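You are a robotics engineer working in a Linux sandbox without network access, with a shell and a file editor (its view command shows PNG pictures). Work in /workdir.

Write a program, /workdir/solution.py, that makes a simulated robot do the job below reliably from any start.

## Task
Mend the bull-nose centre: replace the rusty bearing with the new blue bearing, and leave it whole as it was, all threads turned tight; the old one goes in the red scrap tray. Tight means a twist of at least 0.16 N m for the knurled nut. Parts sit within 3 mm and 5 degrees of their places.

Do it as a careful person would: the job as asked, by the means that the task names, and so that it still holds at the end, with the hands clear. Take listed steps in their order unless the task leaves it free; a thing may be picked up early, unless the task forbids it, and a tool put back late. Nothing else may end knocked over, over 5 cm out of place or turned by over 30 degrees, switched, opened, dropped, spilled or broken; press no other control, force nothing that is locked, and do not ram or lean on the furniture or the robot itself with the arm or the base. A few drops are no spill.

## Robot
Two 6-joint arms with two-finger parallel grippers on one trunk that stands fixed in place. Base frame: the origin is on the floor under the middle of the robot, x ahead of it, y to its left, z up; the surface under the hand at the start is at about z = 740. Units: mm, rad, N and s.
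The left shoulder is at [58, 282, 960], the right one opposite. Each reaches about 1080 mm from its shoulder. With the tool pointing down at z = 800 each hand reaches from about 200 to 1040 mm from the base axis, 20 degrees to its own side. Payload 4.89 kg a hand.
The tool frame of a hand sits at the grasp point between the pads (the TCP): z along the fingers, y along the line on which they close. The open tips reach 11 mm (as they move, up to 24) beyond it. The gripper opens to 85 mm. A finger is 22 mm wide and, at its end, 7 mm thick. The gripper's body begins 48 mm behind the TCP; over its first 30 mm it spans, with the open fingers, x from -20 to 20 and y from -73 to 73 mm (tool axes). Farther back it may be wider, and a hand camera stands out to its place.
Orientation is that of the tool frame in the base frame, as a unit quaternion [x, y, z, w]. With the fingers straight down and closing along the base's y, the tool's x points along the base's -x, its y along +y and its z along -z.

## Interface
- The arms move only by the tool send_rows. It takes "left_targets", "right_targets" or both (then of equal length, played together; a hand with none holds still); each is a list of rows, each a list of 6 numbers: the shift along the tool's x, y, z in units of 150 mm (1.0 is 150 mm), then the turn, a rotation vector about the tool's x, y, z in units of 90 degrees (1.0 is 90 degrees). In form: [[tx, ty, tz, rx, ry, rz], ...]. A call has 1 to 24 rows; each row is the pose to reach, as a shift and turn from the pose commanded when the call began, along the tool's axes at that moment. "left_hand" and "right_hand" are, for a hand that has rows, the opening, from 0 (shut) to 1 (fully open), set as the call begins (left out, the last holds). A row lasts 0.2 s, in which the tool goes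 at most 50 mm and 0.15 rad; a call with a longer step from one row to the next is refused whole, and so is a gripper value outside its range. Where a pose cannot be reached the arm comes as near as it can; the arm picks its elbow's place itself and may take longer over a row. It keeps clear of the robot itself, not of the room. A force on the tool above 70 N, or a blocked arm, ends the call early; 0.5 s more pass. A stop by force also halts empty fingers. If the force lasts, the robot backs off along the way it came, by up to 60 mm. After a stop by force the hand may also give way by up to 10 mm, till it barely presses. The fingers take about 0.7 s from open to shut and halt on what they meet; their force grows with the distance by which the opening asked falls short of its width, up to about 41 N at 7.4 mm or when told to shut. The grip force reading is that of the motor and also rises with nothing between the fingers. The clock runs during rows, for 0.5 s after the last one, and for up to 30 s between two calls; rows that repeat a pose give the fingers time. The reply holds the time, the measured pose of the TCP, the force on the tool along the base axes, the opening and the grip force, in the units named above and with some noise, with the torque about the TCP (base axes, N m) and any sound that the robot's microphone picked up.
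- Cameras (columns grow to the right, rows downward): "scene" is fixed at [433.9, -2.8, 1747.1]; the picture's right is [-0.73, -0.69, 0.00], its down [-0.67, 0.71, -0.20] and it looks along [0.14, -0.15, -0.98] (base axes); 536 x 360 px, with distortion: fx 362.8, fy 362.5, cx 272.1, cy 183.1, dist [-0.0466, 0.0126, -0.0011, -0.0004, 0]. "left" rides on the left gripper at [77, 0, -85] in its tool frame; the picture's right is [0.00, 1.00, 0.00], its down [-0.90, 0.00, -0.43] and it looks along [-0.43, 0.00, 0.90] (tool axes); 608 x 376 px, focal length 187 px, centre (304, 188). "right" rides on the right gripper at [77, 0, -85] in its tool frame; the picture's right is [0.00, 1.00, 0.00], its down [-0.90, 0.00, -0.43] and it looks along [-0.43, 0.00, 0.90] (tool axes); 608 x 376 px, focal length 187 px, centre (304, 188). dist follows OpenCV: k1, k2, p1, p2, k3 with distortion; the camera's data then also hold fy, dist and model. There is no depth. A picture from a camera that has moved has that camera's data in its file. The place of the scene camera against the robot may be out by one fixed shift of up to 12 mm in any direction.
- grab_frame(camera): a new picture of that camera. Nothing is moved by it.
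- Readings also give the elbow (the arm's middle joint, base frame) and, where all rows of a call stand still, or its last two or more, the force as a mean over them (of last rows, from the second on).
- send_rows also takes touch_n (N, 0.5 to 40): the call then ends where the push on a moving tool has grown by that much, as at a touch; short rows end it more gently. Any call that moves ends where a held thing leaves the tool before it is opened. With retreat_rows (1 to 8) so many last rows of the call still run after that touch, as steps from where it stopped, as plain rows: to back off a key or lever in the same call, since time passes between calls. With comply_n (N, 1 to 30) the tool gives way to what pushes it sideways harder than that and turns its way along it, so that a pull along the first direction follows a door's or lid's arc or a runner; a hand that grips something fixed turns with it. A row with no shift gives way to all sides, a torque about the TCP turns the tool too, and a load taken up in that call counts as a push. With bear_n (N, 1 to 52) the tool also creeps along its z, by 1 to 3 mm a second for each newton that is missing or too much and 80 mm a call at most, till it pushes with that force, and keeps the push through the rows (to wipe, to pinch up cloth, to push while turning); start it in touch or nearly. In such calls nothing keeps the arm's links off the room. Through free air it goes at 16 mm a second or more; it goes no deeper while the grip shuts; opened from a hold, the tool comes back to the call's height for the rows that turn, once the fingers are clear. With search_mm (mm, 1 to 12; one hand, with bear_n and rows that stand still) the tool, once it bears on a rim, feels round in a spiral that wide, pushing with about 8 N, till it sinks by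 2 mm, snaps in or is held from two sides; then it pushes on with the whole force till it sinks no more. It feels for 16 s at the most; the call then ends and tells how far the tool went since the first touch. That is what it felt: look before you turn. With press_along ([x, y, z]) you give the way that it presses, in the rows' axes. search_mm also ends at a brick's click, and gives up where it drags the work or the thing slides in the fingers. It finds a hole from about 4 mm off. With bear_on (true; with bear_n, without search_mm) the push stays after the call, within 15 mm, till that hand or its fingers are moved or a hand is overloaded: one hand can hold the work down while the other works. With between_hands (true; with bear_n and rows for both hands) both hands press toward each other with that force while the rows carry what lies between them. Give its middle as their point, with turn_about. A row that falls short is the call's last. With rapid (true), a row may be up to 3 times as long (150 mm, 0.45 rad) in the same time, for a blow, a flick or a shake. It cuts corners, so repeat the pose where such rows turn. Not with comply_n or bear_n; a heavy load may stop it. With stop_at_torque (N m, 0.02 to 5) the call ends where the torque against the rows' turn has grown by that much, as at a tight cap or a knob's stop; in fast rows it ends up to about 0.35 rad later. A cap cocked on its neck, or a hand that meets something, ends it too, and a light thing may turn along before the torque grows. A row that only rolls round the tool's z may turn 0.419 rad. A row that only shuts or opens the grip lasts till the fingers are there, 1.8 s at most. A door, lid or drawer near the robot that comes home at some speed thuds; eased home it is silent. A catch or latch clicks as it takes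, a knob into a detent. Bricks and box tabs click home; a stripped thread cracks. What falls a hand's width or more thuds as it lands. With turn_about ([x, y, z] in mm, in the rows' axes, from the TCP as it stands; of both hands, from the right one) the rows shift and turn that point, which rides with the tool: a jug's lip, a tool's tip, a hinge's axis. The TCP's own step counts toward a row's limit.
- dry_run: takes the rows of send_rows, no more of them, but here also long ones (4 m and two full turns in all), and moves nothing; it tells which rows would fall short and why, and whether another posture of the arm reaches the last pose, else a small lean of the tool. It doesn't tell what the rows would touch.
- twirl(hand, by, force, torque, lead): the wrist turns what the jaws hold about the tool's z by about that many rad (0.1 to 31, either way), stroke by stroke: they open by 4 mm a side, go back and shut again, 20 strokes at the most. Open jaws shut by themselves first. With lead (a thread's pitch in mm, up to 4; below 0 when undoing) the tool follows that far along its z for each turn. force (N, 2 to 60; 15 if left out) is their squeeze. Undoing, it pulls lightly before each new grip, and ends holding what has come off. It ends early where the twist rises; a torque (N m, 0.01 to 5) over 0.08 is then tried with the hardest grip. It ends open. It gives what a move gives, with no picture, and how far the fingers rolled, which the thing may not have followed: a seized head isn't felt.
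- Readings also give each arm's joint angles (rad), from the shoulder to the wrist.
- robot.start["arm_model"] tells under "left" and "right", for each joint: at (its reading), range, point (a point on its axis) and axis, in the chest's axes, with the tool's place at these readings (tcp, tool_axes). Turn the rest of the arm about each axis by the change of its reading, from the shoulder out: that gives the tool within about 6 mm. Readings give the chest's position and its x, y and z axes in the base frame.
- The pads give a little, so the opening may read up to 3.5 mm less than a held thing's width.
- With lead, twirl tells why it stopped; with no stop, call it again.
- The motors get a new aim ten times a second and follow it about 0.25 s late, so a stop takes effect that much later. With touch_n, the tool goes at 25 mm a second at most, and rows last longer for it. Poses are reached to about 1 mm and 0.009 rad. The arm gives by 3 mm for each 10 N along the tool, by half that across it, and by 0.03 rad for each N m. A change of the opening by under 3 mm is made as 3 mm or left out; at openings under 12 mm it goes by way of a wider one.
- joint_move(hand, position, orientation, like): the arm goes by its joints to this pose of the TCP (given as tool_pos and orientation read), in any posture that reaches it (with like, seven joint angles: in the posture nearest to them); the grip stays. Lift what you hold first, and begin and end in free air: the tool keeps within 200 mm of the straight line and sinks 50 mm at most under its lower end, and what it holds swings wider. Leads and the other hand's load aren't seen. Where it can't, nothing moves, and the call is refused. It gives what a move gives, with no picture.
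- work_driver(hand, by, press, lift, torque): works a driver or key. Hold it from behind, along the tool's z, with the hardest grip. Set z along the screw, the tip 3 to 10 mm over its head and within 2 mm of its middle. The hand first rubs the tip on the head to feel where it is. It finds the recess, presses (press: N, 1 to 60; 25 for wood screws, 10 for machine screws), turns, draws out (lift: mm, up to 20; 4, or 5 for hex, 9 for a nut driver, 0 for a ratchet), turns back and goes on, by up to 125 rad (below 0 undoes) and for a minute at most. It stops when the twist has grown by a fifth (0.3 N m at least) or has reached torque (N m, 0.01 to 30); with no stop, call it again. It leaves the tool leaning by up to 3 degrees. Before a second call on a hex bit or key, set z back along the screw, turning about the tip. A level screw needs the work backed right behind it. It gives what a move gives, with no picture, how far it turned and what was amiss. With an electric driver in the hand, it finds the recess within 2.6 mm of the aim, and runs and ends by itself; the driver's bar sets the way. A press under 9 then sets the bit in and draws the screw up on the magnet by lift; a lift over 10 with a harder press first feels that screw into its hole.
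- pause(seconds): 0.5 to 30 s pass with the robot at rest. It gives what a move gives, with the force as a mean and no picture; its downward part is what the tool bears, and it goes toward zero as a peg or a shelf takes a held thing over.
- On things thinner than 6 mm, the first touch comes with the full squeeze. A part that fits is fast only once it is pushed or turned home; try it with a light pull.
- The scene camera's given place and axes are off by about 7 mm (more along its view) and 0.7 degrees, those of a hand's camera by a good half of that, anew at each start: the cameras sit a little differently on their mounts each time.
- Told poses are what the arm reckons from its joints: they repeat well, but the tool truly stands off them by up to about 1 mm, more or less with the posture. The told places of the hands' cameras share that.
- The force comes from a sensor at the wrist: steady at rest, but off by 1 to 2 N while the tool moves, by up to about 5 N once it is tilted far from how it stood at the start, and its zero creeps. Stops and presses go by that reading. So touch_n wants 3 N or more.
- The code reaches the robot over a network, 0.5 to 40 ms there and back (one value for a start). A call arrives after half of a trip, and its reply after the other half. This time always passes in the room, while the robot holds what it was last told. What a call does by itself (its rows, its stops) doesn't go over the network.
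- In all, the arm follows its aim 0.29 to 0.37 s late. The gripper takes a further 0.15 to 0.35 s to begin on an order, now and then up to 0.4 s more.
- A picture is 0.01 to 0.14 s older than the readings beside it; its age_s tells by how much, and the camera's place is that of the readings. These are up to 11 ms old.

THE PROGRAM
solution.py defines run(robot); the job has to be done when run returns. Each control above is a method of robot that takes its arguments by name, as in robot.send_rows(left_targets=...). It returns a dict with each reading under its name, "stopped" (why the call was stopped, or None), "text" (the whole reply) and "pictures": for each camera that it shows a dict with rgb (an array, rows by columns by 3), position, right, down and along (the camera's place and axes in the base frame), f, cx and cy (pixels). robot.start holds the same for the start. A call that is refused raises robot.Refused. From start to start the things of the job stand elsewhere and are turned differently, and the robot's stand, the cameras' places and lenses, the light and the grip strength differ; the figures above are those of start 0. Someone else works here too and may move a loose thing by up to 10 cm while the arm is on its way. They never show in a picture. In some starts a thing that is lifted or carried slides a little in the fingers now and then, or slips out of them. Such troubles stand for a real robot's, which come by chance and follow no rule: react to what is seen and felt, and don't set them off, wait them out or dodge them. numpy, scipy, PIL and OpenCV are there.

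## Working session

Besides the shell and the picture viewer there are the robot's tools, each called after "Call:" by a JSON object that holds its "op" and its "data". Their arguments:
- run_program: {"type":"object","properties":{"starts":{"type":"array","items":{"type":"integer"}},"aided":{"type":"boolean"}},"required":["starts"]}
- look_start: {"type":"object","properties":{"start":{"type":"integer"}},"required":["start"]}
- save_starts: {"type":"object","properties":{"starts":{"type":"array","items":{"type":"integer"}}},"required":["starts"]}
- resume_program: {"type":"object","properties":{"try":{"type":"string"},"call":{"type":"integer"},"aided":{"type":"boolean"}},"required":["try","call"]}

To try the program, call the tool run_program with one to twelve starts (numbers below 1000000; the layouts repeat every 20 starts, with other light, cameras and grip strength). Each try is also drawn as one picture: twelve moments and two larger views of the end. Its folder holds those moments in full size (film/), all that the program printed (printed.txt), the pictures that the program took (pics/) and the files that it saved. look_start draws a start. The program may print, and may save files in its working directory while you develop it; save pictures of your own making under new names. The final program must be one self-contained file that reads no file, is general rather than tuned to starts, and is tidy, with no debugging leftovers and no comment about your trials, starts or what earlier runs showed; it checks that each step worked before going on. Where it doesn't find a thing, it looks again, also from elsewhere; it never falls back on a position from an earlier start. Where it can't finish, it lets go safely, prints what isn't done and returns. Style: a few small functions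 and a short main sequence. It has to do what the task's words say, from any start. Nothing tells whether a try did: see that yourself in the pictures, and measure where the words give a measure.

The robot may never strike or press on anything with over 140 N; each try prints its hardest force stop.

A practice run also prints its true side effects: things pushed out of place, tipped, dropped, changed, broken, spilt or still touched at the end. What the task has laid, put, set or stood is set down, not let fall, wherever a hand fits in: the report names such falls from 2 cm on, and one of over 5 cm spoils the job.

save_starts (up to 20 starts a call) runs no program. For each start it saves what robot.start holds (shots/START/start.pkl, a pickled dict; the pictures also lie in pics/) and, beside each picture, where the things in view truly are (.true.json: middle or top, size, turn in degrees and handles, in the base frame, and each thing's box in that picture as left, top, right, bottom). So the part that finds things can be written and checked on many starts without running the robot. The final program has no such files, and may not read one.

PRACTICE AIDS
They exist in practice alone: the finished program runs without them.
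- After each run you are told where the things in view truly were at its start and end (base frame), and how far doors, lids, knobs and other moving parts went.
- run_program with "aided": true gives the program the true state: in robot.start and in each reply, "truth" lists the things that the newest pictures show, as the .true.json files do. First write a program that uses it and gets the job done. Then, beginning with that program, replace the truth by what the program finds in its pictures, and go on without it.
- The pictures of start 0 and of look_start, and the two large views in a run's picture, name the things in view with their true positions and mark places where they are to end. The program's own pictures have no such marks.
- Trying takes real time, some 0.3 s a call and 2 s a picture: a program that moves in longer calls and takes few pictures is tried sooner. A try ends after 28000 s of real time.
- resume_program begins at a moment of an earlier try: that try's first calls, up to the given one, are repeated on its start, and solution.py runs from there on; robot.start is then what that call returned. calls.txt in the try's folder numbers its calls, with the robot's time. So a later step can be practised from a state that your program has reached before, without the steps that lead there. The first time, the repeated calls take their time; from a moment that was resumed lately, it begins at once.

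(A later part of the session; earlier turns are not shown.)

Call:
{"op": "run_program", "data": {"starts": [65,66,67,68,69,70,71,72,73,74,75,76], "aided": true}}

```text
start 65: the program ran to its end; ended at 839 s after 314 calls; force stops 0; side effects: none; picture: runs/032_start65/film.png
truly, at the start (base frame, mm): blue bearing middle [640.0, 28.0, 745.0], turned 7.0 degrees; centre cone middle [740.0, 0.0, 839.0], turned -90.0 degrees; brass clamp collar middle [740.0, 0.0, 862.0], turned -90.0 degrees; knurled nut middle [740.0, 0.0, 878.0], turned -90.0 degrees; centre scrap top [594.0, -216.0, 744.0], turned 9.0 degrees; red scrap tray middle [594.0, -216.0, 752.0], turned 9.0 degrees
truly, at the end (base frame, mm): centre cone middle [740.0, 0.0, 839.0], turned -90.0 degrees; brass clamp collar middle [740.0, 0.0, 862.0], turned -90.0 degrees; knurled nut middle [740.0, 0.0, 879.0], turned 99.0 degrees; rusty bearing middle [599.0, -216.0, 749.0], turned -90.0 degrees; centre scrap top [594.0, -216.0, 744.0], turned 9.0 degrees
Trying again: the nut slipped out of the hand.
Trying again: the nut lay upside down.
Done: the blue bearing is in, the nut is tight and the rusty bearing is in the tray.

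start 66: the program ran to its end; ended at 732 s after 270 calls; force stops 0; side effects: none; picture: runs/032_start66/film.png
truly, at the start (base frame, mm): blue bearing middle [828.0, 52.0, 745.0], turned -160.0 degrees; centre cone middle [740.0, 50.0, 839.0], turned -90.0 degrees; brass clamp collar middle [740.0, 50.0, 862.0], turned -90.0 degrees; knurled nut middle [740.0, 50.0, 878.0], turned -90.0 degrees; centre scrap top [508.0, -86.0, 744.0], turned 64.0 degrees; red scrap tray middle [508.0, -86.0, 752.0], turned 64.0 degrees
truly, at the end (base frame, mm): centre cone middle [740.0, 50.0, 839.0], turned -90.0 degrees; brass clamp collar middle [740.0, 50.0, 862.0], turned -97.0 degrees; knurled nut middle [740.0, 50.0, 879.0], turned 20.0 degrees; rusty bearing middle [511.0, -88.0, 749.0], turned -90.0 degrees; centre scrap top [508.0, -86.0, 744.0], turned 64.0 degrees
Trying again: the nut is no longer there.
Done: the blue bearing is in, the nut is tight and the rusty bearing is in the tray.

start 67: the program ran to its end; ended at 750 s after 262 calls; force stops 0; side effects: none; picture: runs/032_start67/film.png
truly, at the start (base frame, mm): blue bearing middle [710.0, -75.0, 745.0], turned -72.0 degrees; centre cone middle [690.0, 50.0, 839.0], turned -90.0 degrees; brass clamp collar middle [690.0, 50.0, 862.0], turned -90.0 degrees; knurled nut middle [690.0, 50.0, 878.0], turned -90.0 degrees; centre scrap top [608.0, -192.0, 744.0], turned -90.0 degrees; red scrap tray middle [608.0, -192.0, 752.0], turned -90.0 degrees
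truly, at the end (base frame, mm): blue bearing middle [690.0, 50.0, 849.0], turned -72.0 degrees; centre cone middle [690.0, 50.0, 839.0], turned -90.0 degrees; brass clamp collar middle [690.0, 50.0, 862.0], turned -90.0 degrees; knurled nut middle [690.0, 50.0, 878.0], turned -31.0 degrees; rusty bearing middle [610.0, -192.0, 749.0], turned -90.0 degrees; centre scrap top [608.0, -192.0, 744.0], turned -90.0 degrees
Done: the blue bearing is in, the nut is tight and the rusty bearing is in the tray.

start 68: the program ran to its end; ended at 738 s after 268 calls; force stops 0; side effects: none; picture: runs/032_start68/film.png
truly, at the start (base frame, mm): blue bearing middle [538.0, 72.0, 745.0], turned -81.0 degrees; centre cone middle [640.0, 50.0, 839.0], turned -90.0 degrees; brass clamp collar middle [640.0, 50.0, 862.0], turned -90.0 degrees; knurled nut middle [640.0, 50.0, 878.0], turned -90.0 degrees; centre scrap top [660.0, -144.0, 744.0], turned -96.0 degrees; leaflet middle [882.0, 156.0, 873.0], turned -77.0 degrees; red scrap tray middle [660.0, -144.0, 752.0], turned -96.0 degrees
truly, at the end (base frame, mm): blue bearing middle [640.0, 50.0, 849.0], turned -82.0 degrees; centre cone middle [640.0, 50.0, 839.0], turned -90.0 degrees; brass clamp collar middle [640.0, 50.0, 862.0], turned -90.0 degrees; knurled nut middle [640.0, 50.0, 879.0], turned -32.0 degrees; rusty bearing middle [663.0, -144.0, 749.0], turned -90.0 degrees; centre scrap top [660.0, -144.0, 744.0], turned -96.0 degrees
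Trying again: the blue bearing is no longer there.
Done: the blue bearing is in, the nut is tight and the rusty bearing is in the tray.

start 69: the program ran to its end; ended at 755 s after 271 calls; force stops 0; side effects: none; picture: runs/032_start69/film.png
truly, at the start (base frame, mm): blue bearing middle [695.0, -80.0, 745.0], turned -141.0 degrees; centre cone middle [690.0, 50.0, 839.0], turned -90.0 degrees; brass clamp collar middle [690.0, 50.0, 862.0], turned -90.0 degrees; knurled nut middle [690.0, 50.0, 878.0], turned -90.0 degrees; centre scrap top [653.0, -185.0, 744.0], turned 179.0 degrees; red scrap tray middle [653.0, -185.0, 752.0], turned 179.0 degrees
truly, at the end (base frame, mm): blue bearing middle [690.0, 50.0, 849.0], turned -170.0 degrees; centre cone middle [690.0, 50.0, 839.0], turned -90.0 degrees; brass clamp collar middle [690.0, 50.0, 862.0], turned -90.0 degrees; knurled nut middle [690.0, 50.0, 879.0], turned -31.0 degrees; rusty bearing middle [656.0, -186.0, 749.0], turned -82.0 degrees; centre scrap top [653.0, -185.0, 744.0], turned 179.0 degrees
Trying again: the collar slipped out of the hand.
Done: the blue bearing is in, the nut is tight and the rusty bearing is in the tray.

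start 70: the program ran to its end; ended at 796 s after 289 calls; force stops 0; side effects: none; picture: runs/032_start70/film.png
truly, at the start (base frame, mm): blue bearing middle [860.0, 36.0, 745.0], turned -100.0 degrees; centre cone middle [740.0, 0.0, 839.0], turned -90.0 degrees; brass clamp collar middle [740.0, 0.0, 862.0], turned -90.0 degrees; knurled nut middle [740.0, 0.0, 878.0], turned -90.0 degrees; centre scrap top [673.0, -161.0, 744.0], turned -124.0 degrees; red scrap tray middle [673.0, -161.0, 752.0], turned -124.0 degrees
truly, at the end (base frame, mm): blue bearing middle [740.0, 0.0, 849.0], turned -90.0 degrees; centre cone middle [740.0, 0.0, 839.0], turned -90.0 degrees; brass clamp collar middle [740.0, 0.0, 862.0], turned -90.0 degrees; knurled nut middle [740.0, 0.0, 879.0], turned -16.0 degrees; rusty bearing middle [676.0, -161.0, 749.0], turned -90.0 degrees; centre scrap top [673.0, -161.0, 744.0], turned -124.0 degrees
Done: the blue bearing is in, the nut is tight and the rusty bearing is in the tray.

start 71: the program ran to its end; ended at 736 s after 264 calls; force stops 0; side effects: none; picture: runs/032_start71/film.png
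truly, at the start (base frame, mm): blue bearing middle [664.0, -141.0, 745.0], turned -25.0 degrees; centre cone middle [740.0, 0.0, 839.0], turned -90.0 degrees; brass clamp collar middle [740.0, 0.0, 862.0], turned -90.0 degrees; knurled nut middle [740.0, 0.0, 878.0], turned -90.0 degrees; centre scrap top [792.0, -126.0, 744.0], turned 30.0 degrees
truly, at the end (base frame, mm): blue bearing middle [740.0, 0.0, 849.0], turned -24.0 degrees; centre cone middle [740.0, 0.0, 839.0], turned -90.0 degrees; brass clamp collar middle [740.0, 0.0, 862.0], turned -90.0 degrees; knurled nut middle [740.0, 0.0, 878.0], turned -24.0 degrees; rusty bearing middle [793.0, -127.0, 749.0], turned -89.0 degrees; centre scrap top [792.0, -126.0, 744.0], turned 30.0 degrees
Done: the blue bearing is in, the nut is tight and the rusty bearing is in the tray.

start 72: the program ran to its end; ended at 743 s after 260 calls; force stops 0; side effects: none; picture: runs/032_start72/film.png
truly, at the start (base frame, mm): blue bearing middle [585.0, -111.0, 745.0], turned -91.0 degrees; centre cone middle [690.0, -50.0, 839.0], turned -90.0 degrees; brass clamp collar middle [690.0, -50.0, 862.0], turned -90.0 degrees; knurled nut middle [690.0, -50.0, 878.0], turned -90.0 degrees; centre scrap top [648.0, -351.0, 744.0], turned -95.0 degrees; red scrap tray middle [648.0, -351.0, 752.0], turned -95.0 degrees
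truly, at the end (base frame, mm): blue bearing middle [690.0, -50.0, 849.0], turned -90.0 degrees; centre cone middle [690.0, -50.0, 839.0], turned -90.0 degrees; brass clamp collar middle [690.0, -50.0, 862.0], turned -90.0 degrees; knurled nut middle [690.0, -50.0, 879.0], turned -12.0 degrees; rusty bearing middle [651.0, -351.0, 749.0], turned -90.0 degrees; centre scrap top [648.0, -351.0, 744.0], turned -95.0 degrees; red scrap tray middle [648.0, -351.0, 752.0], turned -95.0 degrees
Done: the blue bearing is in, the nut is tight and the rusty bearing is in the tray.

start 73: the program ran to its end; ended at 717 s after 258 calls; force stops 0; side effects: none; picture: runs/032_start73/film.png
truly, at the start (base frame, mm): blue bearing middle [598.0, -44.0, 745.0], turned 16.0 degrees; centre cone middle [740.0, 50.0, 839.0], turned -90.0 degrees; brass clamp collar middle [740.0, 50.0, 862.0], turned -90.0 degrees; knurled nut middle [740.0, 50.0, 878.0], turned -90.0 degrees; centre scrap top [682.0, -180.0, 744.0], turned -90.0 degrees; red scrap tray middle [682.0, -180.0, 752.0], turned -90.0 degrees
truly, at the end (base frame, mm): blue bearing middle [740.0, 50.0, 849.0], turned 16.0 degrees; centre cone middle [740.0, 50.0, 839.0], turned -90.0 degrees; brass clamp collar middle [740.0, 50.0, 862.0], turned -82.0 degrees; knurled nut middle [740.0, 50.0, 879.0], turned -27.0 degrees; rusty bearing middle [687.0, -181.0, 749.0], turned -90.0 degrees; centre scrap top [682.0, -180.0, 744.0], turned -90.0 degrees
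Done: the blue bearing is in, the nut is tight and the rusty bearing is in the tray.

start 74: the program ran to its end; ended at 771 s after 289 calls; force stops 0; side effects: none; picture: runs/032_start74/film.png
truly, at the start (base frame, mm): blue bearing middle [670.0, -87.0, 745.0], turned -108.0 degrees; centre cone middle [840.0, 50.0, 839.0], turned -90.0 degrees; brass clamp collar middle [840.0, 50.0, 862.0], turned -90.0 degrees; knurled nut middle [840.0, 50.0, 878.0], turned -90.0 degrees; centre scrap top [882.0, -168.0, 744.0], turned -70.0 degrees; red scrap tray middle [882.0, -168.0, 752.0], turned -70.0 degrees
truly, at the end (base frame, mm): centre cone middle [840.0, 50.0, 839.0], turned -93.0 degrees; brass clamp collar middle [840.0, 50.0, 862.0], turned -95.0 degrees; knurled nut middle [840.0, 50.0, 879.0], turned 27.0 degrees; rusty bearing middle [886.0, -172.0, 749.0], turned -76.0 degrees; centre scrap top [882.0, -168.0, 744.0], turned -70.0 degrees
Done: the blue bearing is in, the nut is tight and the rusty bearing is in the tray.

start 75: the program ran to its end; ended at 732 s after 255 calls; force stops 0; side effects: none; picture: runs/032_start75/film.png
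truly, at the start (base frame, mm): blue bearing middle [488.0, -1.0, 745.0], turned 103.0 degrees; centre cone middle [640.0, 50.0, 839.0], turned -90.0 degrees; brass clamp collar middle [640.0, 50.0, 862.0], turned -90.0 degrees; knurled nut middle [640.0, 50.0, 878.0], turned -90.0 degrees; centre scrap top [527.0, -236.0, 744.0], turned -77.0 degrees; red scrap tray middle [527.0, -236.0, 752.0], turned -77.0 degrees; leaflet middle [911.0, 9.0, 873.0], turned -102.0 degrees
truly, at the end (base frame, mm): blue bearing middle [640.0, 50.0, 849.0], turned 103.0 degrees; centre cone middle [640.0, 50.0, 839.0], turned -90.0 degrees; brass clamp collar middle [640.0, 50.0, 862.0], turned -90.0 degrees; knurled nut middle [640.0, 50.0, 879.0], turned -23.0 degrees; rusty bearing middle [532.0, -236.0, 749.0], turned -90.0 degrees; centre scrap top [527.0, -236.0, 744.0], turned -77.0 degrees; red scrap tray middle [527.0, -236.0, 752.0], turned -77.0 degrees
Done: the blue bearing is in, the nut is tight and the rusty bearing is in the tray.

start 76: the program ran to its end; ended at 737 s after 257 calls; force stops 0; side effects: none; picture: runs/032_start76/film.png
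truly, at the start (base frame, mm): blue bearing middle [806.0, -147.0, 745.0], turned 138.0 degrees; centre cone middle [740.0, -50.0, 839.0], turned -90.0 degrees; brass clamp collar middle [740.0, -50.0, 862.0], turned -90.0 degrees; knurled nut middle [740.0, -50.0, 878.0], turned -90.0 degrees; centre scrap top [866.0, -284.0, 744.0], turned -91.0 degrees
truly, at the end (base frame, mm): blue bearing middle [740.0, -50.0, 849.0], turned 137.0 degrees; centre cone middle [740.0, -50.0, 839.0], turned -90.0 degrees; brass clamp collar middle [740.0, -50.0, 862.0], turned -90.0 degrees; knurled nut middle [740.0, -50.0, 879.0], turned -12.0 degrees; rusty bearing middle [871.0, -285.0, 749.0], turned -90.0 degrees; centre scrap top [866.0, -284.0, 744.0], turned -91.0 degrees
Done: the blue bearing is in, the nut is tight and the rusty bearing is in the tray.
```

Call:
{"op": "run_program", "data": {"starts": [77,78,79,80,81,82,83,84,85,86,87,88], "aided": true}}

```text
start 77: the program ran to its end; ended at 750 s after 264 calls; force stops 0; side effects: none; picture: runs/033_start77/film.png
truly, at the start (base frame, mm): blue bearing middle [720.0, -87.0, 745.0], turned 97.0 degrees; centre cone middle [640.0, 50.0, 839.0], turned -90.0 degrees; brass clamp collar middle [640.0, 50.0, 862.0], turned -90.0 degrees; knurled nut middle [640.0, 50.0, 878.0], turned -90.0 degrees; centre scrap top [515.0, -154.0, 744.0], turned -100.0 degrees; red scrap tray middle [515.0, -154.0, 752.0], turned -100.0 degrees
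truly, at the end (base frame, mm): blue bearing middle [640.0, 50.0, 849.0], turned 98.0 degrees; centre cone middle [640.0, 50.0, 839.0], turned -90.0 degrees; brass clamp collar middle [640.0, 50.0, 862.0], turned -90.0 degrees; knurled nut middle [640.0, 50.0, 879.0], turned -31.0 degrees; rusty bearing middle [521.0, -156.0, 749.0], turned -90.0 degrees; centre scrap top [515.0, -154.0, 744.0], turned -100.0 degrees
Done: the blue bearing is in, the nut is tight and the rusty bearing is in the tray.

start 78: the program ran to its end; ended at 727 s after 264 calls; force stops 0; side effects: none; picture: runs/033_start78/film.png
truly, at the start (base frame, mm): blue bearing middle [766.0, 0.0, 745.0], turned -65.0 degrees; centre cone middle [640.0, 0.0, 839.0], turned -90.0 degrees; brass clamp collar middle [640.0, 0.0, 862.0], turned -90.0 degrees; knurled nut middle [640.0, 0.0, 878.0], turned -90.0 degrees; centre scrap top [644.0, -251.0, 744.0], turned -123.0 degrees; red scrap tray middle [644.0, -251.0, 752.0], turned -123.0 degrees
truly, at the end (base frame, mm): blue bearing middle [640.0, 0.0, 849.0], turned -72.0 degrees; centre cone middle [640.0, 0.0, 839.0], turned -90.0 degrees; brass clamp collar middle [640.0, 0.0, 862.0], turned -90.0 degrees; knurled nut middle [640.0, 0.0, 879.0], turned -27.0 degrees; rusty bearing middle [650.0, -252.0, 749.0], turned -90.0 degrees; centre scrap top [644.0, -251.0, 744.0], turned -123.0 degrees
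Trying again: the blue bearing is no longer there.
Done: the blue bearing is in, the nut is tight and the rusty bearing is in the tray.

start 79: the program ran to its end; ended at 757 s after 286 calls; force stops 0; side effects: none; picture: runs/033_start79/film.png
truly, at the start (base frame, mm): blue bearing middle [573.0, -85.0, 745.0], turned 152.0 degrees; centre cone middle [640.0, 50.0, 839.0], turned -90.0 degrees; brass clamp collar middle [640.0, 50.0, 862.0], turned -90.0 degrees; knurled nut middle [640.0, 50.0, 878.0], turned -90.0 degrees; centre scrap top [679.0, -280.0, 744.0], turned -91.0 degrees; leaflet middle [836.0, 79.0, 873.0], turned -86.0 degrees; red scrap tray middle [679.0, -280.0, 752.0], turned -91.0 degrees
truly, at the end (base frame, mm): blue bearing middle [640.0, 50.0, 849.0], turned 156.0 degrees; centre cone middle [639.0, 50.0, 839.0], turned -92.0 degrees; brass clamp collar middle [640.0, 50.0, 862.0], turned -156.0 degrees; knurled nut middle [640.0, 50.0, 879.0], turned -30.0 degrees; rusty bearing middle [680.0, -281.0, 749.0], turned -89.0 degrees; centre scrap top [679.0, -280.0, 744.0], turned -91.0 degrees
Trying again: the collar slipped out of the hand.
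Done: the blue bearing is in, the nut is tight and the rusty bearing is in the tray.

start 80: the program ran to its end; ended at 744 s after 261 calls; force stops 0; side effects: none; picture: runs/033_start80/film.png
truly, at the start (base frame, mm): blue bearing middle [525.0, 41.0, 745.0], turned -58.0 degrees; centre cone middle [640.0, 50.0, 839.0], turned -90.0 degrees; brass clamp collar middle [640.0, 50.0, 862.0], turned -90.0 degrees; knurled nut middle [640.0, 50.0, 878.0], turned -90.0 degrees; centre scrap top [667.0, -128.0, 744.0], turned 137.0 degrees
truly, at the end (base frame, mm): blue bearing middle [640.0, 50.0, 849.0], turned -58.0 degrees; centre cone middle [639.0, 50.0, 839.0], turned -90.0 degrees; brass clamp collar middle [640.0, 50.0, 862.0], turned -90.0 degrees; knurled nut middle [640.0, 50.0, 879.0], turned -31.0 degrees; rusty bearing middle [670.0, -129.0, 749.0], turned -90.0 degrees; centre scrap top [667.0, -128.0, 744.0], turned 137.0 degrees
Done: the blue bearing is in, the nut is tight and the rusty bearing is in the tray.

start 81: the program ran to its end; ended at 731 s after 267 calls; force stops 0; side effects: none; picture: runs/033_start81/film.png
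truly, at the start (base frame, mm): blue bearing middle [662.0, 18.0, 745.0], turned 162.0 degrees; centre cone middle [740.0, 50.0, 839.0], turned -90.0 degrees; brass clamp collar middle [740.0, 50.0, 862.0], turned -90.0 degrees; knurled nut middle [740.0, 50.0, 878.0], turned -90.0 degrees; centre scrap top [758.0, -96.0, 744.0], turned -5.0 degrees; red scrap tray middle [758.0, -96.0, 752.0], turned -5.0 degrees
truly, at the end (base frame, mm): blue bearing middle [740.0, 50.0, 849.0], turned 141.0 degrees; centre cone middle [740.0, 50.0, 839.0], turned -90.0 degrees; brass clamp collar middle [740.0, 50.0, 862.0], turned -90.0 degrees; knurled nut middle [740.0, 50.0, 879.0], turned -29.0 degrees; rusty bearing middle [761.0, -96.0, 749.0], turned -90.0 degrees; centre scrap top [758.0, -96.0, 744.0], turned -5.0 degrees
Trying again: the collar is no longer there.
Done: the blue bearing is in, the nut is tight and the rusty bearing is in the tray.

start 82: the program ran to its end; ended at 741 s after 262 calls; force stops 0; side effects: none; picture: runs/033_start82/film.png
truly, at the start (base frame, mm): blue bearing middle [604.0, 171.0, 745.0], turned -31.0 degrees; centre cone middle [640.0, 50.0, 839.0], turned -90.0 degrees; brass clamp collar middle [640.0, 50.0, 862.0], turned -90.0 degrees; knurled nut middle [640.0, 50.0, 878.0], turned -90.0 degrees; centre scrap top [661.0, -175.0, 744.0], turned -66.0 degrees; red scrap tray middle [661.0, -175.0, 752.0], turned -66.0 degrees
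truly, at the end (base frame, mm): blue bearing middle [640.0, 50.0, 849.0], turned -30.0 degrees; centre cone middle [640.0, 50.0, 839.0], turned -90.0 degrees; brass clamp collar middle [640.0, 50.0, 862.0], turned -90.0 degrees; knurled nut middle [640.0, 50.0, 878.0], turned -32.0 degrees; rusty bearing middle [667.0, -175.0, 749.0], turned -91.0 degrees; centre scrap top [661.0, -175.0, 744.0], turned -66.0 degrees
Done: the blue bearing is in, the nut is tight and the rusty bearing is in the tray.

start 83: the program ran to its end; ended at 735 s after 261 calls; force stops 0; side effects: none; picture: runs/033_start83/film.png
truly, at the start (base frame, mm): blue bearing middle [609.0, -70.0, 745.0], turned 6.0 degrees; centre cone middle [690.0, 0.0, 839.0], turned -90.0 degrees; brass clamp collar middle [690.0, 0.0, 862.0], turned -90.0 degrees; knurled nut middle [690.0, 0.0, 878.0], turned -90.0 degrees; centre scrap top [561.0, -267.0, 744.0], turned -126.0 degrees; red scrap tray middle [561.0, -267.0, 752.0], turned -126.0 degrees
truly, at the end (base frame, mm): blue bearing middle [690.0, 0.0, 849.0], turned 6.0 degrees; centre cone middle [690.0, 0.0, 839.0], turned -90.0 degrees; brass clamp collar middle [690.0, 0.0, 862.0], turned -90.0 degrees; knurled nut middle [690.0, 0.0, 879.0], turned -25.0 degrees; rusty bearing middle [562.0, -269.0, 749.0], turned -90.0 degrees; centre scrap top [561.0, -267.0, 744.0], turned -126.0 degrees; red scrap tray middle [561.0, -267.0, 752.0], turned -126.0 degrees
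Done: the blue bearing is in, the nut is tight and the rusty bearing is in the tray.

start 84: the program ran to its end; ended at 807 s after 291 calls; force stops 0; side effects: none; picture: runs/033_start84/film.png
truly, at the start (base frame, mm): blue bearing middle [664.0, -35.0, 745.0], turned -100.0 degrees; centre cone middle [840.0, 50.0, 839.0], turned -90.0 degrees; brass clamp collar middle [840.0, 50.0, 862.0], turned -90.0 degrees; knurled nut middle [840.0, 50.0, 878.0], turned -90.0 degrees; centre scrap top [899.0, -159.0, 744.0], turned -100.0 degrees
truly, at the end (base frame, mm): centre cone middle [840.0, 50.0, 839.0], turned -90.0 degrees; brass clamp collar middle [840.0, 50.0, 862.0], turned -90.0 degrees; knurled nut middle [840.0, 50.0, 878.0], turned 18.0 degrees; rusty bearing middle [901.0, -162.0, 749.0], turned -90.0 degrees; centre scrap top [899.0, -159.0, 744.0], turned -100.0 degrees
Done: the blue bearing is in, the nut is tight and the rusty bearing is in the tray.

start 85: the program ran to its end; ended at 781 s after 285 calls; force stops 0; side effects: none; picture: runs/033_start85/film.png
truly, at the start (base frame, mm): blue bearing middle [640.0, 28.0, 745.0], turned 7.0 degrees; centre cone middle [740.0, 0.0, 839.0], turned -90.0 degrees; brass clamp collar middle [740.0, 0.0, 862.0], turned -90.0 degrees; knurled nut middle [740.0, 0.0, 878.0], turned -90.0 degrees; centre scrap top [594.0, -216.0, 744.0], turned 9.0 degrees; red scrap tray middle [594.0, -216.0, 752.0], turned 9.0 degrees
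truly, at the end (base frame, mm): blue bearing middle [740.0, 0.0, 849.0], turned 8.0 degrees; centre cone middle [740.0, 0.0, 839.0], turned -89.0 degrees; brass clamp collar middle [740.0, 0.0, 862.0], turned -90.0 degrees; knurled nut middle [740.0, 0.0, 879.0], turned -28.0 degrees; rusty bearing middle [597.0, -217.0, 749.0], turned -91.0 degrees; centre scrap top [594.0, -216.0, 744.0], turned 9.0 degrees
Trying again: the cone slipped out of the hand.
Trying again: the cone slipped out of the hand.
Done: the blue bearing is in, the nut is tight and the rusty bearing is in the tray.

start 86: the program ran to its end; ended at 756 s after 262 calls; force stops 0; side effects: none; picture: runs/033_start86/film.png
truly, at the start (base frame, mm): blue bearing middle [828.0, 51.0, 745.0], turned -160.0 degrees; centre cone middle [740.0, 50.0, 839.0], turned -90.0 degrees; brass clamp collar middle [740.0, 50.0, 862.0], turned -90.0 degrees; knurled nut middle [740.0, 50.0, 878.0], turned -90.0 degrees; centre scrap top [508.0, -86.0, 744.0], turned 64.0 degrees; red scrap tray middle [508.0, -86.0, 752.0], turned 64.0 degrees
truly, at the end (base frame, mm): centre cone middle [740.0, 50.0, 839.0], turned -90.0 degrees; brass clamp collar middle [740.0, 50.0, 862.0], turned -90.0 degrees; knurled nut middle [740.0, 50.0, 878.0], turned 26.0 degrees; rusty bearing middle [512.0, -88.0, 749.0], turned -90.0 degrees; centre scrap top [508.0, -86.0, 744.0], turned 64.0 degrees
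Done: the blue bearing is in, the nut is tight and the rusty bearing is in the tray.

start 87: the program ran to its end; ended at 770 s after 286 calls; force stops 0; side effects: none; picture: runs/033_start87/film.png
truly, at the start (base frame, mm): blue bearing middle [710.0, -75.0, 745.0], turned -72.0 degrees; centre cone middle [690.0, 50.0, 839.0], turned -90.0 degrees; brass clamp collar middle [690.0, 50.0, 862.0], turned -90.0 degrees; knurled nut middle [690.0, 50.0, 878.0], turned -90.0 degrees; centre scrap top [608.0, -192.0, 744.0], turned -90.0 degrees; red scrap tray middle [608.0, -192.0, 752.0], turned -90.0 degrees
truly, at the end (base frame, mm): blue bearing middle [690.0, 50.0, 849.0], turned -72.0 degrees; centre cone middle [690.0, 50.0, 839.0], turned -94.0 degrees; brass clamp collar middle [690.0, 50.0, 862.0], turned -98.0 degrees; knurled nut middle [690.0, 50.0, 879.0], turned -24.0 degrees; rusty bearing middle [610.0, -192.0, 749.0], turned -90.0 degrees; centre scrap top [608.0, -192.0, 744.0], turned -90.0 degrees
Trying again: the collar is no longer there.
Done: the blue bearing is in, the nut is tight and the rusty bearing is in the tray.

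start 88: the program ran to its end; ended at 742 s after 258 calls; force stops 0; side effects: none; picture: runs/033_start88/film.png
truly, at the start (base frame, mm): blue bearing middle [538.0, 72.0, 745.0], turned -81.0 degrees; centre cone middle [640.0, 50.0, 839.0], turned -90.0 degrees; brass clamp collar middle [640.0, 50.0, 862.0], turned -90.0 degrees; knurled nut middle [640.0, 50.0, 878.0], turned -90.0 degrees; centre scrap top [660.0, -144.0, 744.0], turned -96.0 degrees; red scrap tray middle [660.0, -144.0, 752.0], turned -96.0 degrees
truly, at the end (base frame, mm): blue bearing middle [640.0, 50.0, 849.0], turned -81.0 degrees; centre cone middle [640.0, 50.0, 839.0], turned -90.0 degrees; brass clamp collar middle [640.0, 50.0, 862.0], turned -90.0 degrees; knurled nut middle [640.0, 50.0, 879.0], turned -32.0 degrees; rusty bearing middle [666.0, -144.0, 749.0], turned -90.0 degrees; centre scrap top [660.0, -144.0, 744.0], turned -96.0 degrees
Done: the blue bearing is in, the nut is tight and the rusty bearing is in the tray.
```

Call:
{"op": "run_program", "data": {"starts": [89,90,91,92,93,94,95,96,97,98,99,100], "aided": true}}

```text
start 89: the program ran to its end; ended at 732 s after 255 calls; force stops 0; side effects: none; picture: runs/034_start89/film.png
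truly, at the start (base frame, mm): blue bearing middle [695.0, -80.0, 745.0], turned -141.0 degrees; centre cone middle [690.0, 50.0, 839.0], turned -90.0 degrees; brass clamp collar middle [690.0, 50.0, 862.0], turned -90.0 degrees; knurled nut middle [690.0, 50.0, 878.0], turned -90.0 degrees; centre scrap top [653.0, -185.0, 744.0], turned 179.0 degrees; red scrap tray middle [653.0, -185.0, 752.0], turned 179.0 degrees
truly, at the end (base frame, mm): blue bearing middle [690.0, 50.0, 849.0], turned -170.0 degrees; centre cone middle [690.0, 50.0, 839.0], turned -90.0 degrees; brass clamp collar middle [690.0, 50.0, 862.0], turned -90.0 degrees; knurled nut middle [690.0, 50.0, 878.0], turned -29.0 degrees; rusty bearing middle [657.0, -186.0, 749.0], turned -90.0 degrees; centre scrap top [653.0, -185.0, 744.0], turned 179.0 degrees
Done: the blue bearing is in, the nut is tight and the rusty bearing is in the tray.

start 90: the program ran to its end; ended at 797 s after 288 calls; force stops 0; side effects: none; picture: runs/034_start90/film.png
truly, at the start (base frame, mm): blue bearing middle [860.0, 36.0, 745.0], turned -100.0 degrees; centre cone middle [740.0, 0.0, 839.0], turned -90.0 degrees; brass clamp collar middle [740.0, 0.0, 862.0], turned -90.0 degrees; knurled nut middle [740.0, 0.0, 878.0], turned -90.0 degrees; centre scrap top [673.0, -161.0, 744.0], turned -124.0 degrees; red scrap tray middle [673.0, -161.0, 752.0], turned -124.0 degrees
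truly, at the end (base frame, mm): blue bearing middle [740.0, 0.0, 849.0], turned -90.0 degrees; centre cone middle [740.0, 0.0, 839.0], turned -90.0 degrees; brass clamp collar middle [740.0, 0.0, 862.0], turned -90.0 degrees; knurled nut middle [740.0, 0.0, 879.0], turned -17.0 degrees; rusty bearing middle [677.0, -161.0, 749.0], turned -90.0 degrees; centre scrap top [673.0, -161.0, 744.0], turned -124.0 degrees
Done: the blue bearing is in, the nut is tight and the rusty bearing is in the tray.

start 91: the program ran to its end; ended at 735 s after 272 calls; force stops 0; side effects: none; picture: runs/034_start91/film.png
truly, at the start (base frame, mm): blue bearing middle [664.0, -141.0, 745.0], turned -25.0 degrees; centre cone middle [740.0, 0.0, 839.0], turned -90.0 degrees; brass clamp collar middle [740.0, 0.0, 862.0], turned -90.0 degrees; knurled nut middle [740.0, 0.0, 878.0], turned -90.0 degrees; centre scrap top [792.0, -126.0, 744.0], turned 30.0 degrees
truly, at the end (base frame, mm): blue bearing middle [740.0, 0.0, 849.0], turned -25.0 degrees; centre cone middle [740.0, 0.0, 839.0], turned -91.0 degrees; brass clamp collar middle [740.0, 0.0, 862.0], turned -90.0 degrees; knurled nut middle [740.0, 0.0, 879.0], turned -30.0 degrees; rusty bearing middle [798.0, -127.0, 749.0], turned -80.0 degrees; centre scrap top [792.0, -126.0, 744.0], turned 30.0 degrees
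Done: the blue bearing is in, the nut is tight and the rusty bearing is in the tray.

start 92: the program ran to its end; ended at 768 s after 271 calls; force stops 0; side effects: none; picture: runs/034_start92/film.png
truly, at the start (base frame, mm): blue bearing middle [585.0, -111.0, 745.0], turned -91.0 degrees; centre cone middle [690.0, -50.0, 839.0], turned -90.0 degrees; brass clamp collar middle [690.0, -50.0, 862.0], turned -90.0 degrees; knurled nut middle [690.0, -50.0, 878.0], turned -90.0 degrees; centre scrap top [648.0, -351.0, 744.0], turned -95.0 degrees; red scrap tray middle [648.0, -351.0, 752.0], turned -95.0 degrees
truly, at the end (base frame, mm): blue bearing middle [690.0, -50.0, 849.0], turned -90.0 degrees; centre cone middle [690.0, -50.0, 839.0], turned -90.0 degrees; brass clamp collar middle [690.0, -50.0, 862.0], turned -84.0 degrees; knurled nut middle [690.0, -50.0, 878.0], turned -32.0 degrees; rusty bearing middle [652.0, -352.0, 749.0], turned -105.0 degrees; centre scrap top [648.0, -351.0, 744.0], turned -95.0 degrees; red scrap tray middle [648.0, -351.0, 752.0], turned -95.0 degrees
Trying again: the nut slipped out of the hand.
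Done: the blue bearing is in, the nut is tight and the rusty bearing is in the tray.

start 93: the program ran to its end; ended at 719 s after 259 calls; force stops 0; side effects: none; picture: runs/034_start93/film.png
truly, at the start (base frame, mm): blue bearing middle [598.0, -44.0, 745.0], turned 16.0 degrees; centre cone middle [740.0, 50.0, 839.0], turned -90.0 degrees; brass clamp collar middle [740.0, 50.0, 862.0], turned -90.0 degrees; knurled nut middle [740.0, 50.0, 878.0], turned -90.0 degrees; centre scrap top [682.0, -180.0, 744.0], turned -90.0 degrees; red scrap tray middle [682.0, -180.0, 752.0], turned -90.0 degrees
truly, at the end (base frame, mm): blue bearing middle [740.0, 50.0, 849.0], turned 16.0 degrees; centre cone middle [740.0, 50.0, 839.0], turned -90.0 degrees; brass clamp collar middle [740.0, 50.0, 862.0], turned -90.0 degrees; knurled nut middle [740.0, 50.0, 879.0], turned -31.0 degrees; rusty bearing middle [686.0, -181.0, 749.0], turned -90.0 degrees; centre scrap top [682.0, -180.0, 744.0], turned -90.0 degrees
Done: the blue bearing is in, the nut is tight and the rusty bearing is in the tray.

start 94: the program ran to its end; ended at 827 s after 312 calls; force stops 0; side effects: none; picture: runs/034_start94/film.png
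truly, at the start (base frame, mm): blue bearing middle [670.0, -87.0, 745.0], turned -108.0 degrees; centre cone middle [840.0, 50.0, 839.0], turned -90.0 degrees; brass clamp collar middle [840.0, 50.0, 862.0], turned -90.0 degrees; knurled nut middle [840.0, 50.0, 878.0], turned -90.0 degrees; centre scrap top [882.0, -168.0, 744.0], turned -70.0 degrees
truly, at the end (base frame, mm): centre cone middle [840.0, 50.0, 839.0], turned -91.0 degrees; brass clamp collar middle [840.0, 50.0, 862.0], turned -82.0 degrees; knurled nut middle [840.0, 50.0, 878.0], turned 30.0 degrees; rusty bearing middle [889.0, -167.0, 749.0], turned -90.0 degrees; centre scrap top [882.0, -168.0, 744.0], turned -70.0 degrees
Trying again: the cone slipped out of the hand.
Trying again: the cone is no longer there.
Done: the blue bearing is in, the nut is tight and the rusty bearing is in the tray.

start 95: the program ran to its end; ended at 746 s after 256 calls; force stops 0; side effects: none; picture: runs/034_start95/film.png
truly, at the start (base frame, mm): blue bearing middle [488.0, 0.0, 745.0], turned 103.0 degrees; centre cone middle [640.0, 50.0, 839.0], turned -90.0 degrees; brass clamp collar middle [640.0, 50.0, 862.0], turned -90.0 degrees; knurled nut middle [640.0, 50.0, 878.0], turned -90.0 degrees; centre scrap top [527.0, -236.0, 744.0], turned -77.0 degrees; red scrap tray middle [527.0, -236.0, 752.0], turned -77.0 degrees
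truly, at the end (base frame, mm): blue bearing middle [640.0, 50.0, 849.0], turned 103.0 degrees; centre cone middle [640.0, 50.0, 839.0], turned -90.0 degrees; brass clamp collar middle [640.0, 50.0, 862.0], turned -90.0 degrees; knurled nut middle [640.0, 50.0, 879.0], turned -23.0 degrees; rusty bearing middle [531.0, -235.0, 749.0], turned -90.0 degrees; centre scrap top [527.0, -236.0, 744.0], turned -77.0 degrees; red scrap tray middle [527.0, -236.0, 752.0], turned -77.0 degrees
Done: the blue bearing is in, the nut is tight and the rusty bearing is in the tray.

start 96: the program ran to its end; ended at 753 s after 275 calls; force stops 0; side effects: none; picture: runs/034_start96/film.png
truly, at the start (base frame, mm): blue bearing middle [807.0, -147.0, 745.0], turned 138.0 degrees; centre cone middle [740.0, -50.0, 839.0], turned -90.0 degrees; brass clamp collar middle [740.0, -50.0, 862.0], turned -90.0 degrees; knurled nut middle [740.0, -50.0, 878.0], turned -90.0 degrees; centre scrap top [866.0, -284.0, 744.0], turned -91.0 degrees; red scrap tray middle [866.0, -284.0, 752.0], turned -91.0 degrees
truly, at the end (base frame, mm): blue bearing middle [740.0, -50.0, 849.0], turned 137.0 degrees; centre cone middle [740.0, -50.0, 839.0], turned -90.0 degrees; brass clamp collar middle [740.0, -50.0, 862.0], turned -90.0 degrees; knurled nut middle [740.0, -50.0, 879.0], turned -1.0 degrees; rusty bearing middle [869.0, -284.0, 749.0], turned -90.0 degrees; centre scrap top [866.0, -284.0, 744.0], turned -91.0 degrees
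Trying again: the nut slipped out of the hand.
Done: the blue bearing is in, the nut is tight and the rusty bearing is in the tray.

start 97: the program ran to its end; ended at 761 s after 272 calls; force stops 0; side effects: none; picture: runs/034_start97/film.png
truly, at the start (base frame, mm): blue bearing middle [720.0, -87.0, 745.0], turned 97.0 degrees; centre cone middle [640.0, 50.0, 839.0], turned -90.0 degrees; brass clamp collar middle [640.0, 50.0, 862.0], turned -90.0 degrees; knurled nut middle [640.0, 50.0, 878.0], turned -90.0 degrees; centre scrap top [515.0, -154.0, 744.0], turned -100.0 degrees; red scrap tray middle [515.0, -154.0, 752.0], turned -100.0 degrees; leaflet middle [894.0, 103.0, 873.0], turned -94.0 degrees
truly, at the end (base frame, mm): blue bearing middle [640.0, 50.0, 849.0], turned 98.0 degrees; centre cone middle [640.0, 50.0, 839.0], turned -90.0 degrees; brass clamp collar middle [640.0, 50.0, 862.0], turned -90.0 degrees; knurled nut middle [640.0, 50.0, 879.0], turned -23.0 degrees; rusty bearing middle [517.0, -155.0, 749.0], turned -90.0 degrees; centre scrap top [515.0, -154.0, 744.0], turned -100.0 degrees
Trying again: the nut is no longer there.
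Done: the blue bearing is in, the nut is tight and the rusty bearing is in the tray.

start 98: the program ran to its end; ended at 734 s after 256 calls; force stops 0; side effects: none; picture: runs/034_start98/film.png
truly, at the start (base frame, mm): blue bearing middle [766.0, 0.0, 745.0], turned -65.0 degrees; centre cone middle [640.0, 0.0, 839.0], turned -90.0 degrees; brass clamp collar middle [640.0, 0.0, 862.0], turned -90.0 degrees; knurled nut middle [640.0, 0.0, 878.0], turned -90.0 degrees; centre scrap top [644.0, -251.0, 744.0], turned -123.0 degrees; red scrap tray middle [644.0, -251.0, 752.0], turned -123.0 degrees
truly, at the end (base frame, mm): blue bearing middle [640.0, 0.0, 849.0], turned -40.0 degrees; centre cone middle [640.0, 0.0, 839.0], turned -90.0 degrees; brass clamp collar middle [640.0, 0.0, 862.0], turned -90.0 degrees; knurled nut middle [640.0, 0.0, 879.0], turned -28.0 degrees; rusty bearing middle [648.0, -252.0, 749.0], turned -90.0 degrees; centre scrap top [644.0, -251.0, 744.0], turned -123.0 degrees
Done: the blue bearing is in, the nut is tight and the rusty bearing is in the tray.

start 99: the program ran to its end; ended at 750 s after 268 calls; force stops 0; side effects: none; picture: runs/034_start99/film.png
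truly, at the start (base frame, mm): blue bearing middle [573.0, -85.0, 745.0], turned 152.0 degrees; centre cone middle [640.0, 50.0, 839.0], turned -90.0 degrees; brass clamp collar middle [640.0, 50.0, 862.0], turned -90.0 degrees; knurled nut middle [640.0, 50.0, 878.0], turned -90.0 degrees; centre scrap top [679.0, -280.0, 744.0], turned -91.0 degrees; red scrap tray middle [679.0, -280.0, 752.0], turned -91.0 degrees; leaflet middle [836.0, 78.0, 873.0], turned -86.0 degrees
truly, at the end (base frame, mm): blue bearing middle [640.0, 50.0, 849.0], turned 152.0 degrees; centre cone middle [640.0, 50.0, 839.0], turned -90.0 degrees; brass clamp collar middle [640.0, 50.0, 862.0], turned -90.0 degrees; knurled nut middle [640.0, 50.0, 879.0], turned -24.0 degrees; rusty bearing middle [681.0, -280.0, 749.0], turned -90.0 degrees; centre scrap top [679.0, -280.0, 744.0], turned -91.0 degrees
Done: the blue bearing is in, the nut is tight and the rusty bearing is in the tray.

start 100: the program ran to its end; ended at 790 s after 286 calls; force stops 0; side effects: none; picture: runs/034_start100/film.png
truly, at the start (base frame, mm): blue bearing middle [525.0, 41.0, 745.0], turned -58.0 degrees; centre cone middle [640.0, 50.0, 839.0], turned -90.0 degrees; brass clamp collar middle [640.0, 50.0, 862.0], turned -90.0 degrees; knurled nut middle [640.0, 50.0, 878.0], turned -90.0 degrees; centre scrap top [667.0, -128.0, 744.0], turned 137.0 degrees; red scrap tray middle [667.0, -128.0, 752.0], turned 137.0 degrees
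truly, at the end (base frame, mm): blue bearing middle [640.0, 50.0, 849.0], turned -58.0 degrees; centre cone middle [640.0, 50.0, 839.0], turned -89.0 degrees; brass clamp collar middle [640.0, 50.0, 862.0], turned -90.0 degrees; knurled nut middle [640.0, 50.0, 879.0], turned -31.0 degrees; rusty bearing middle [672.0, -130.0, 749.0], turned -90.0 degrees; centre scrap top [667.0, -128.0, 744.0], turned 137.0 degrees
Trying again: the cone slipped out of the hand.
Trying again: the cone slipped out of the hand.
Done: the blue bearing is in, the nut is tight and the rusty bearing is in the tray.
```

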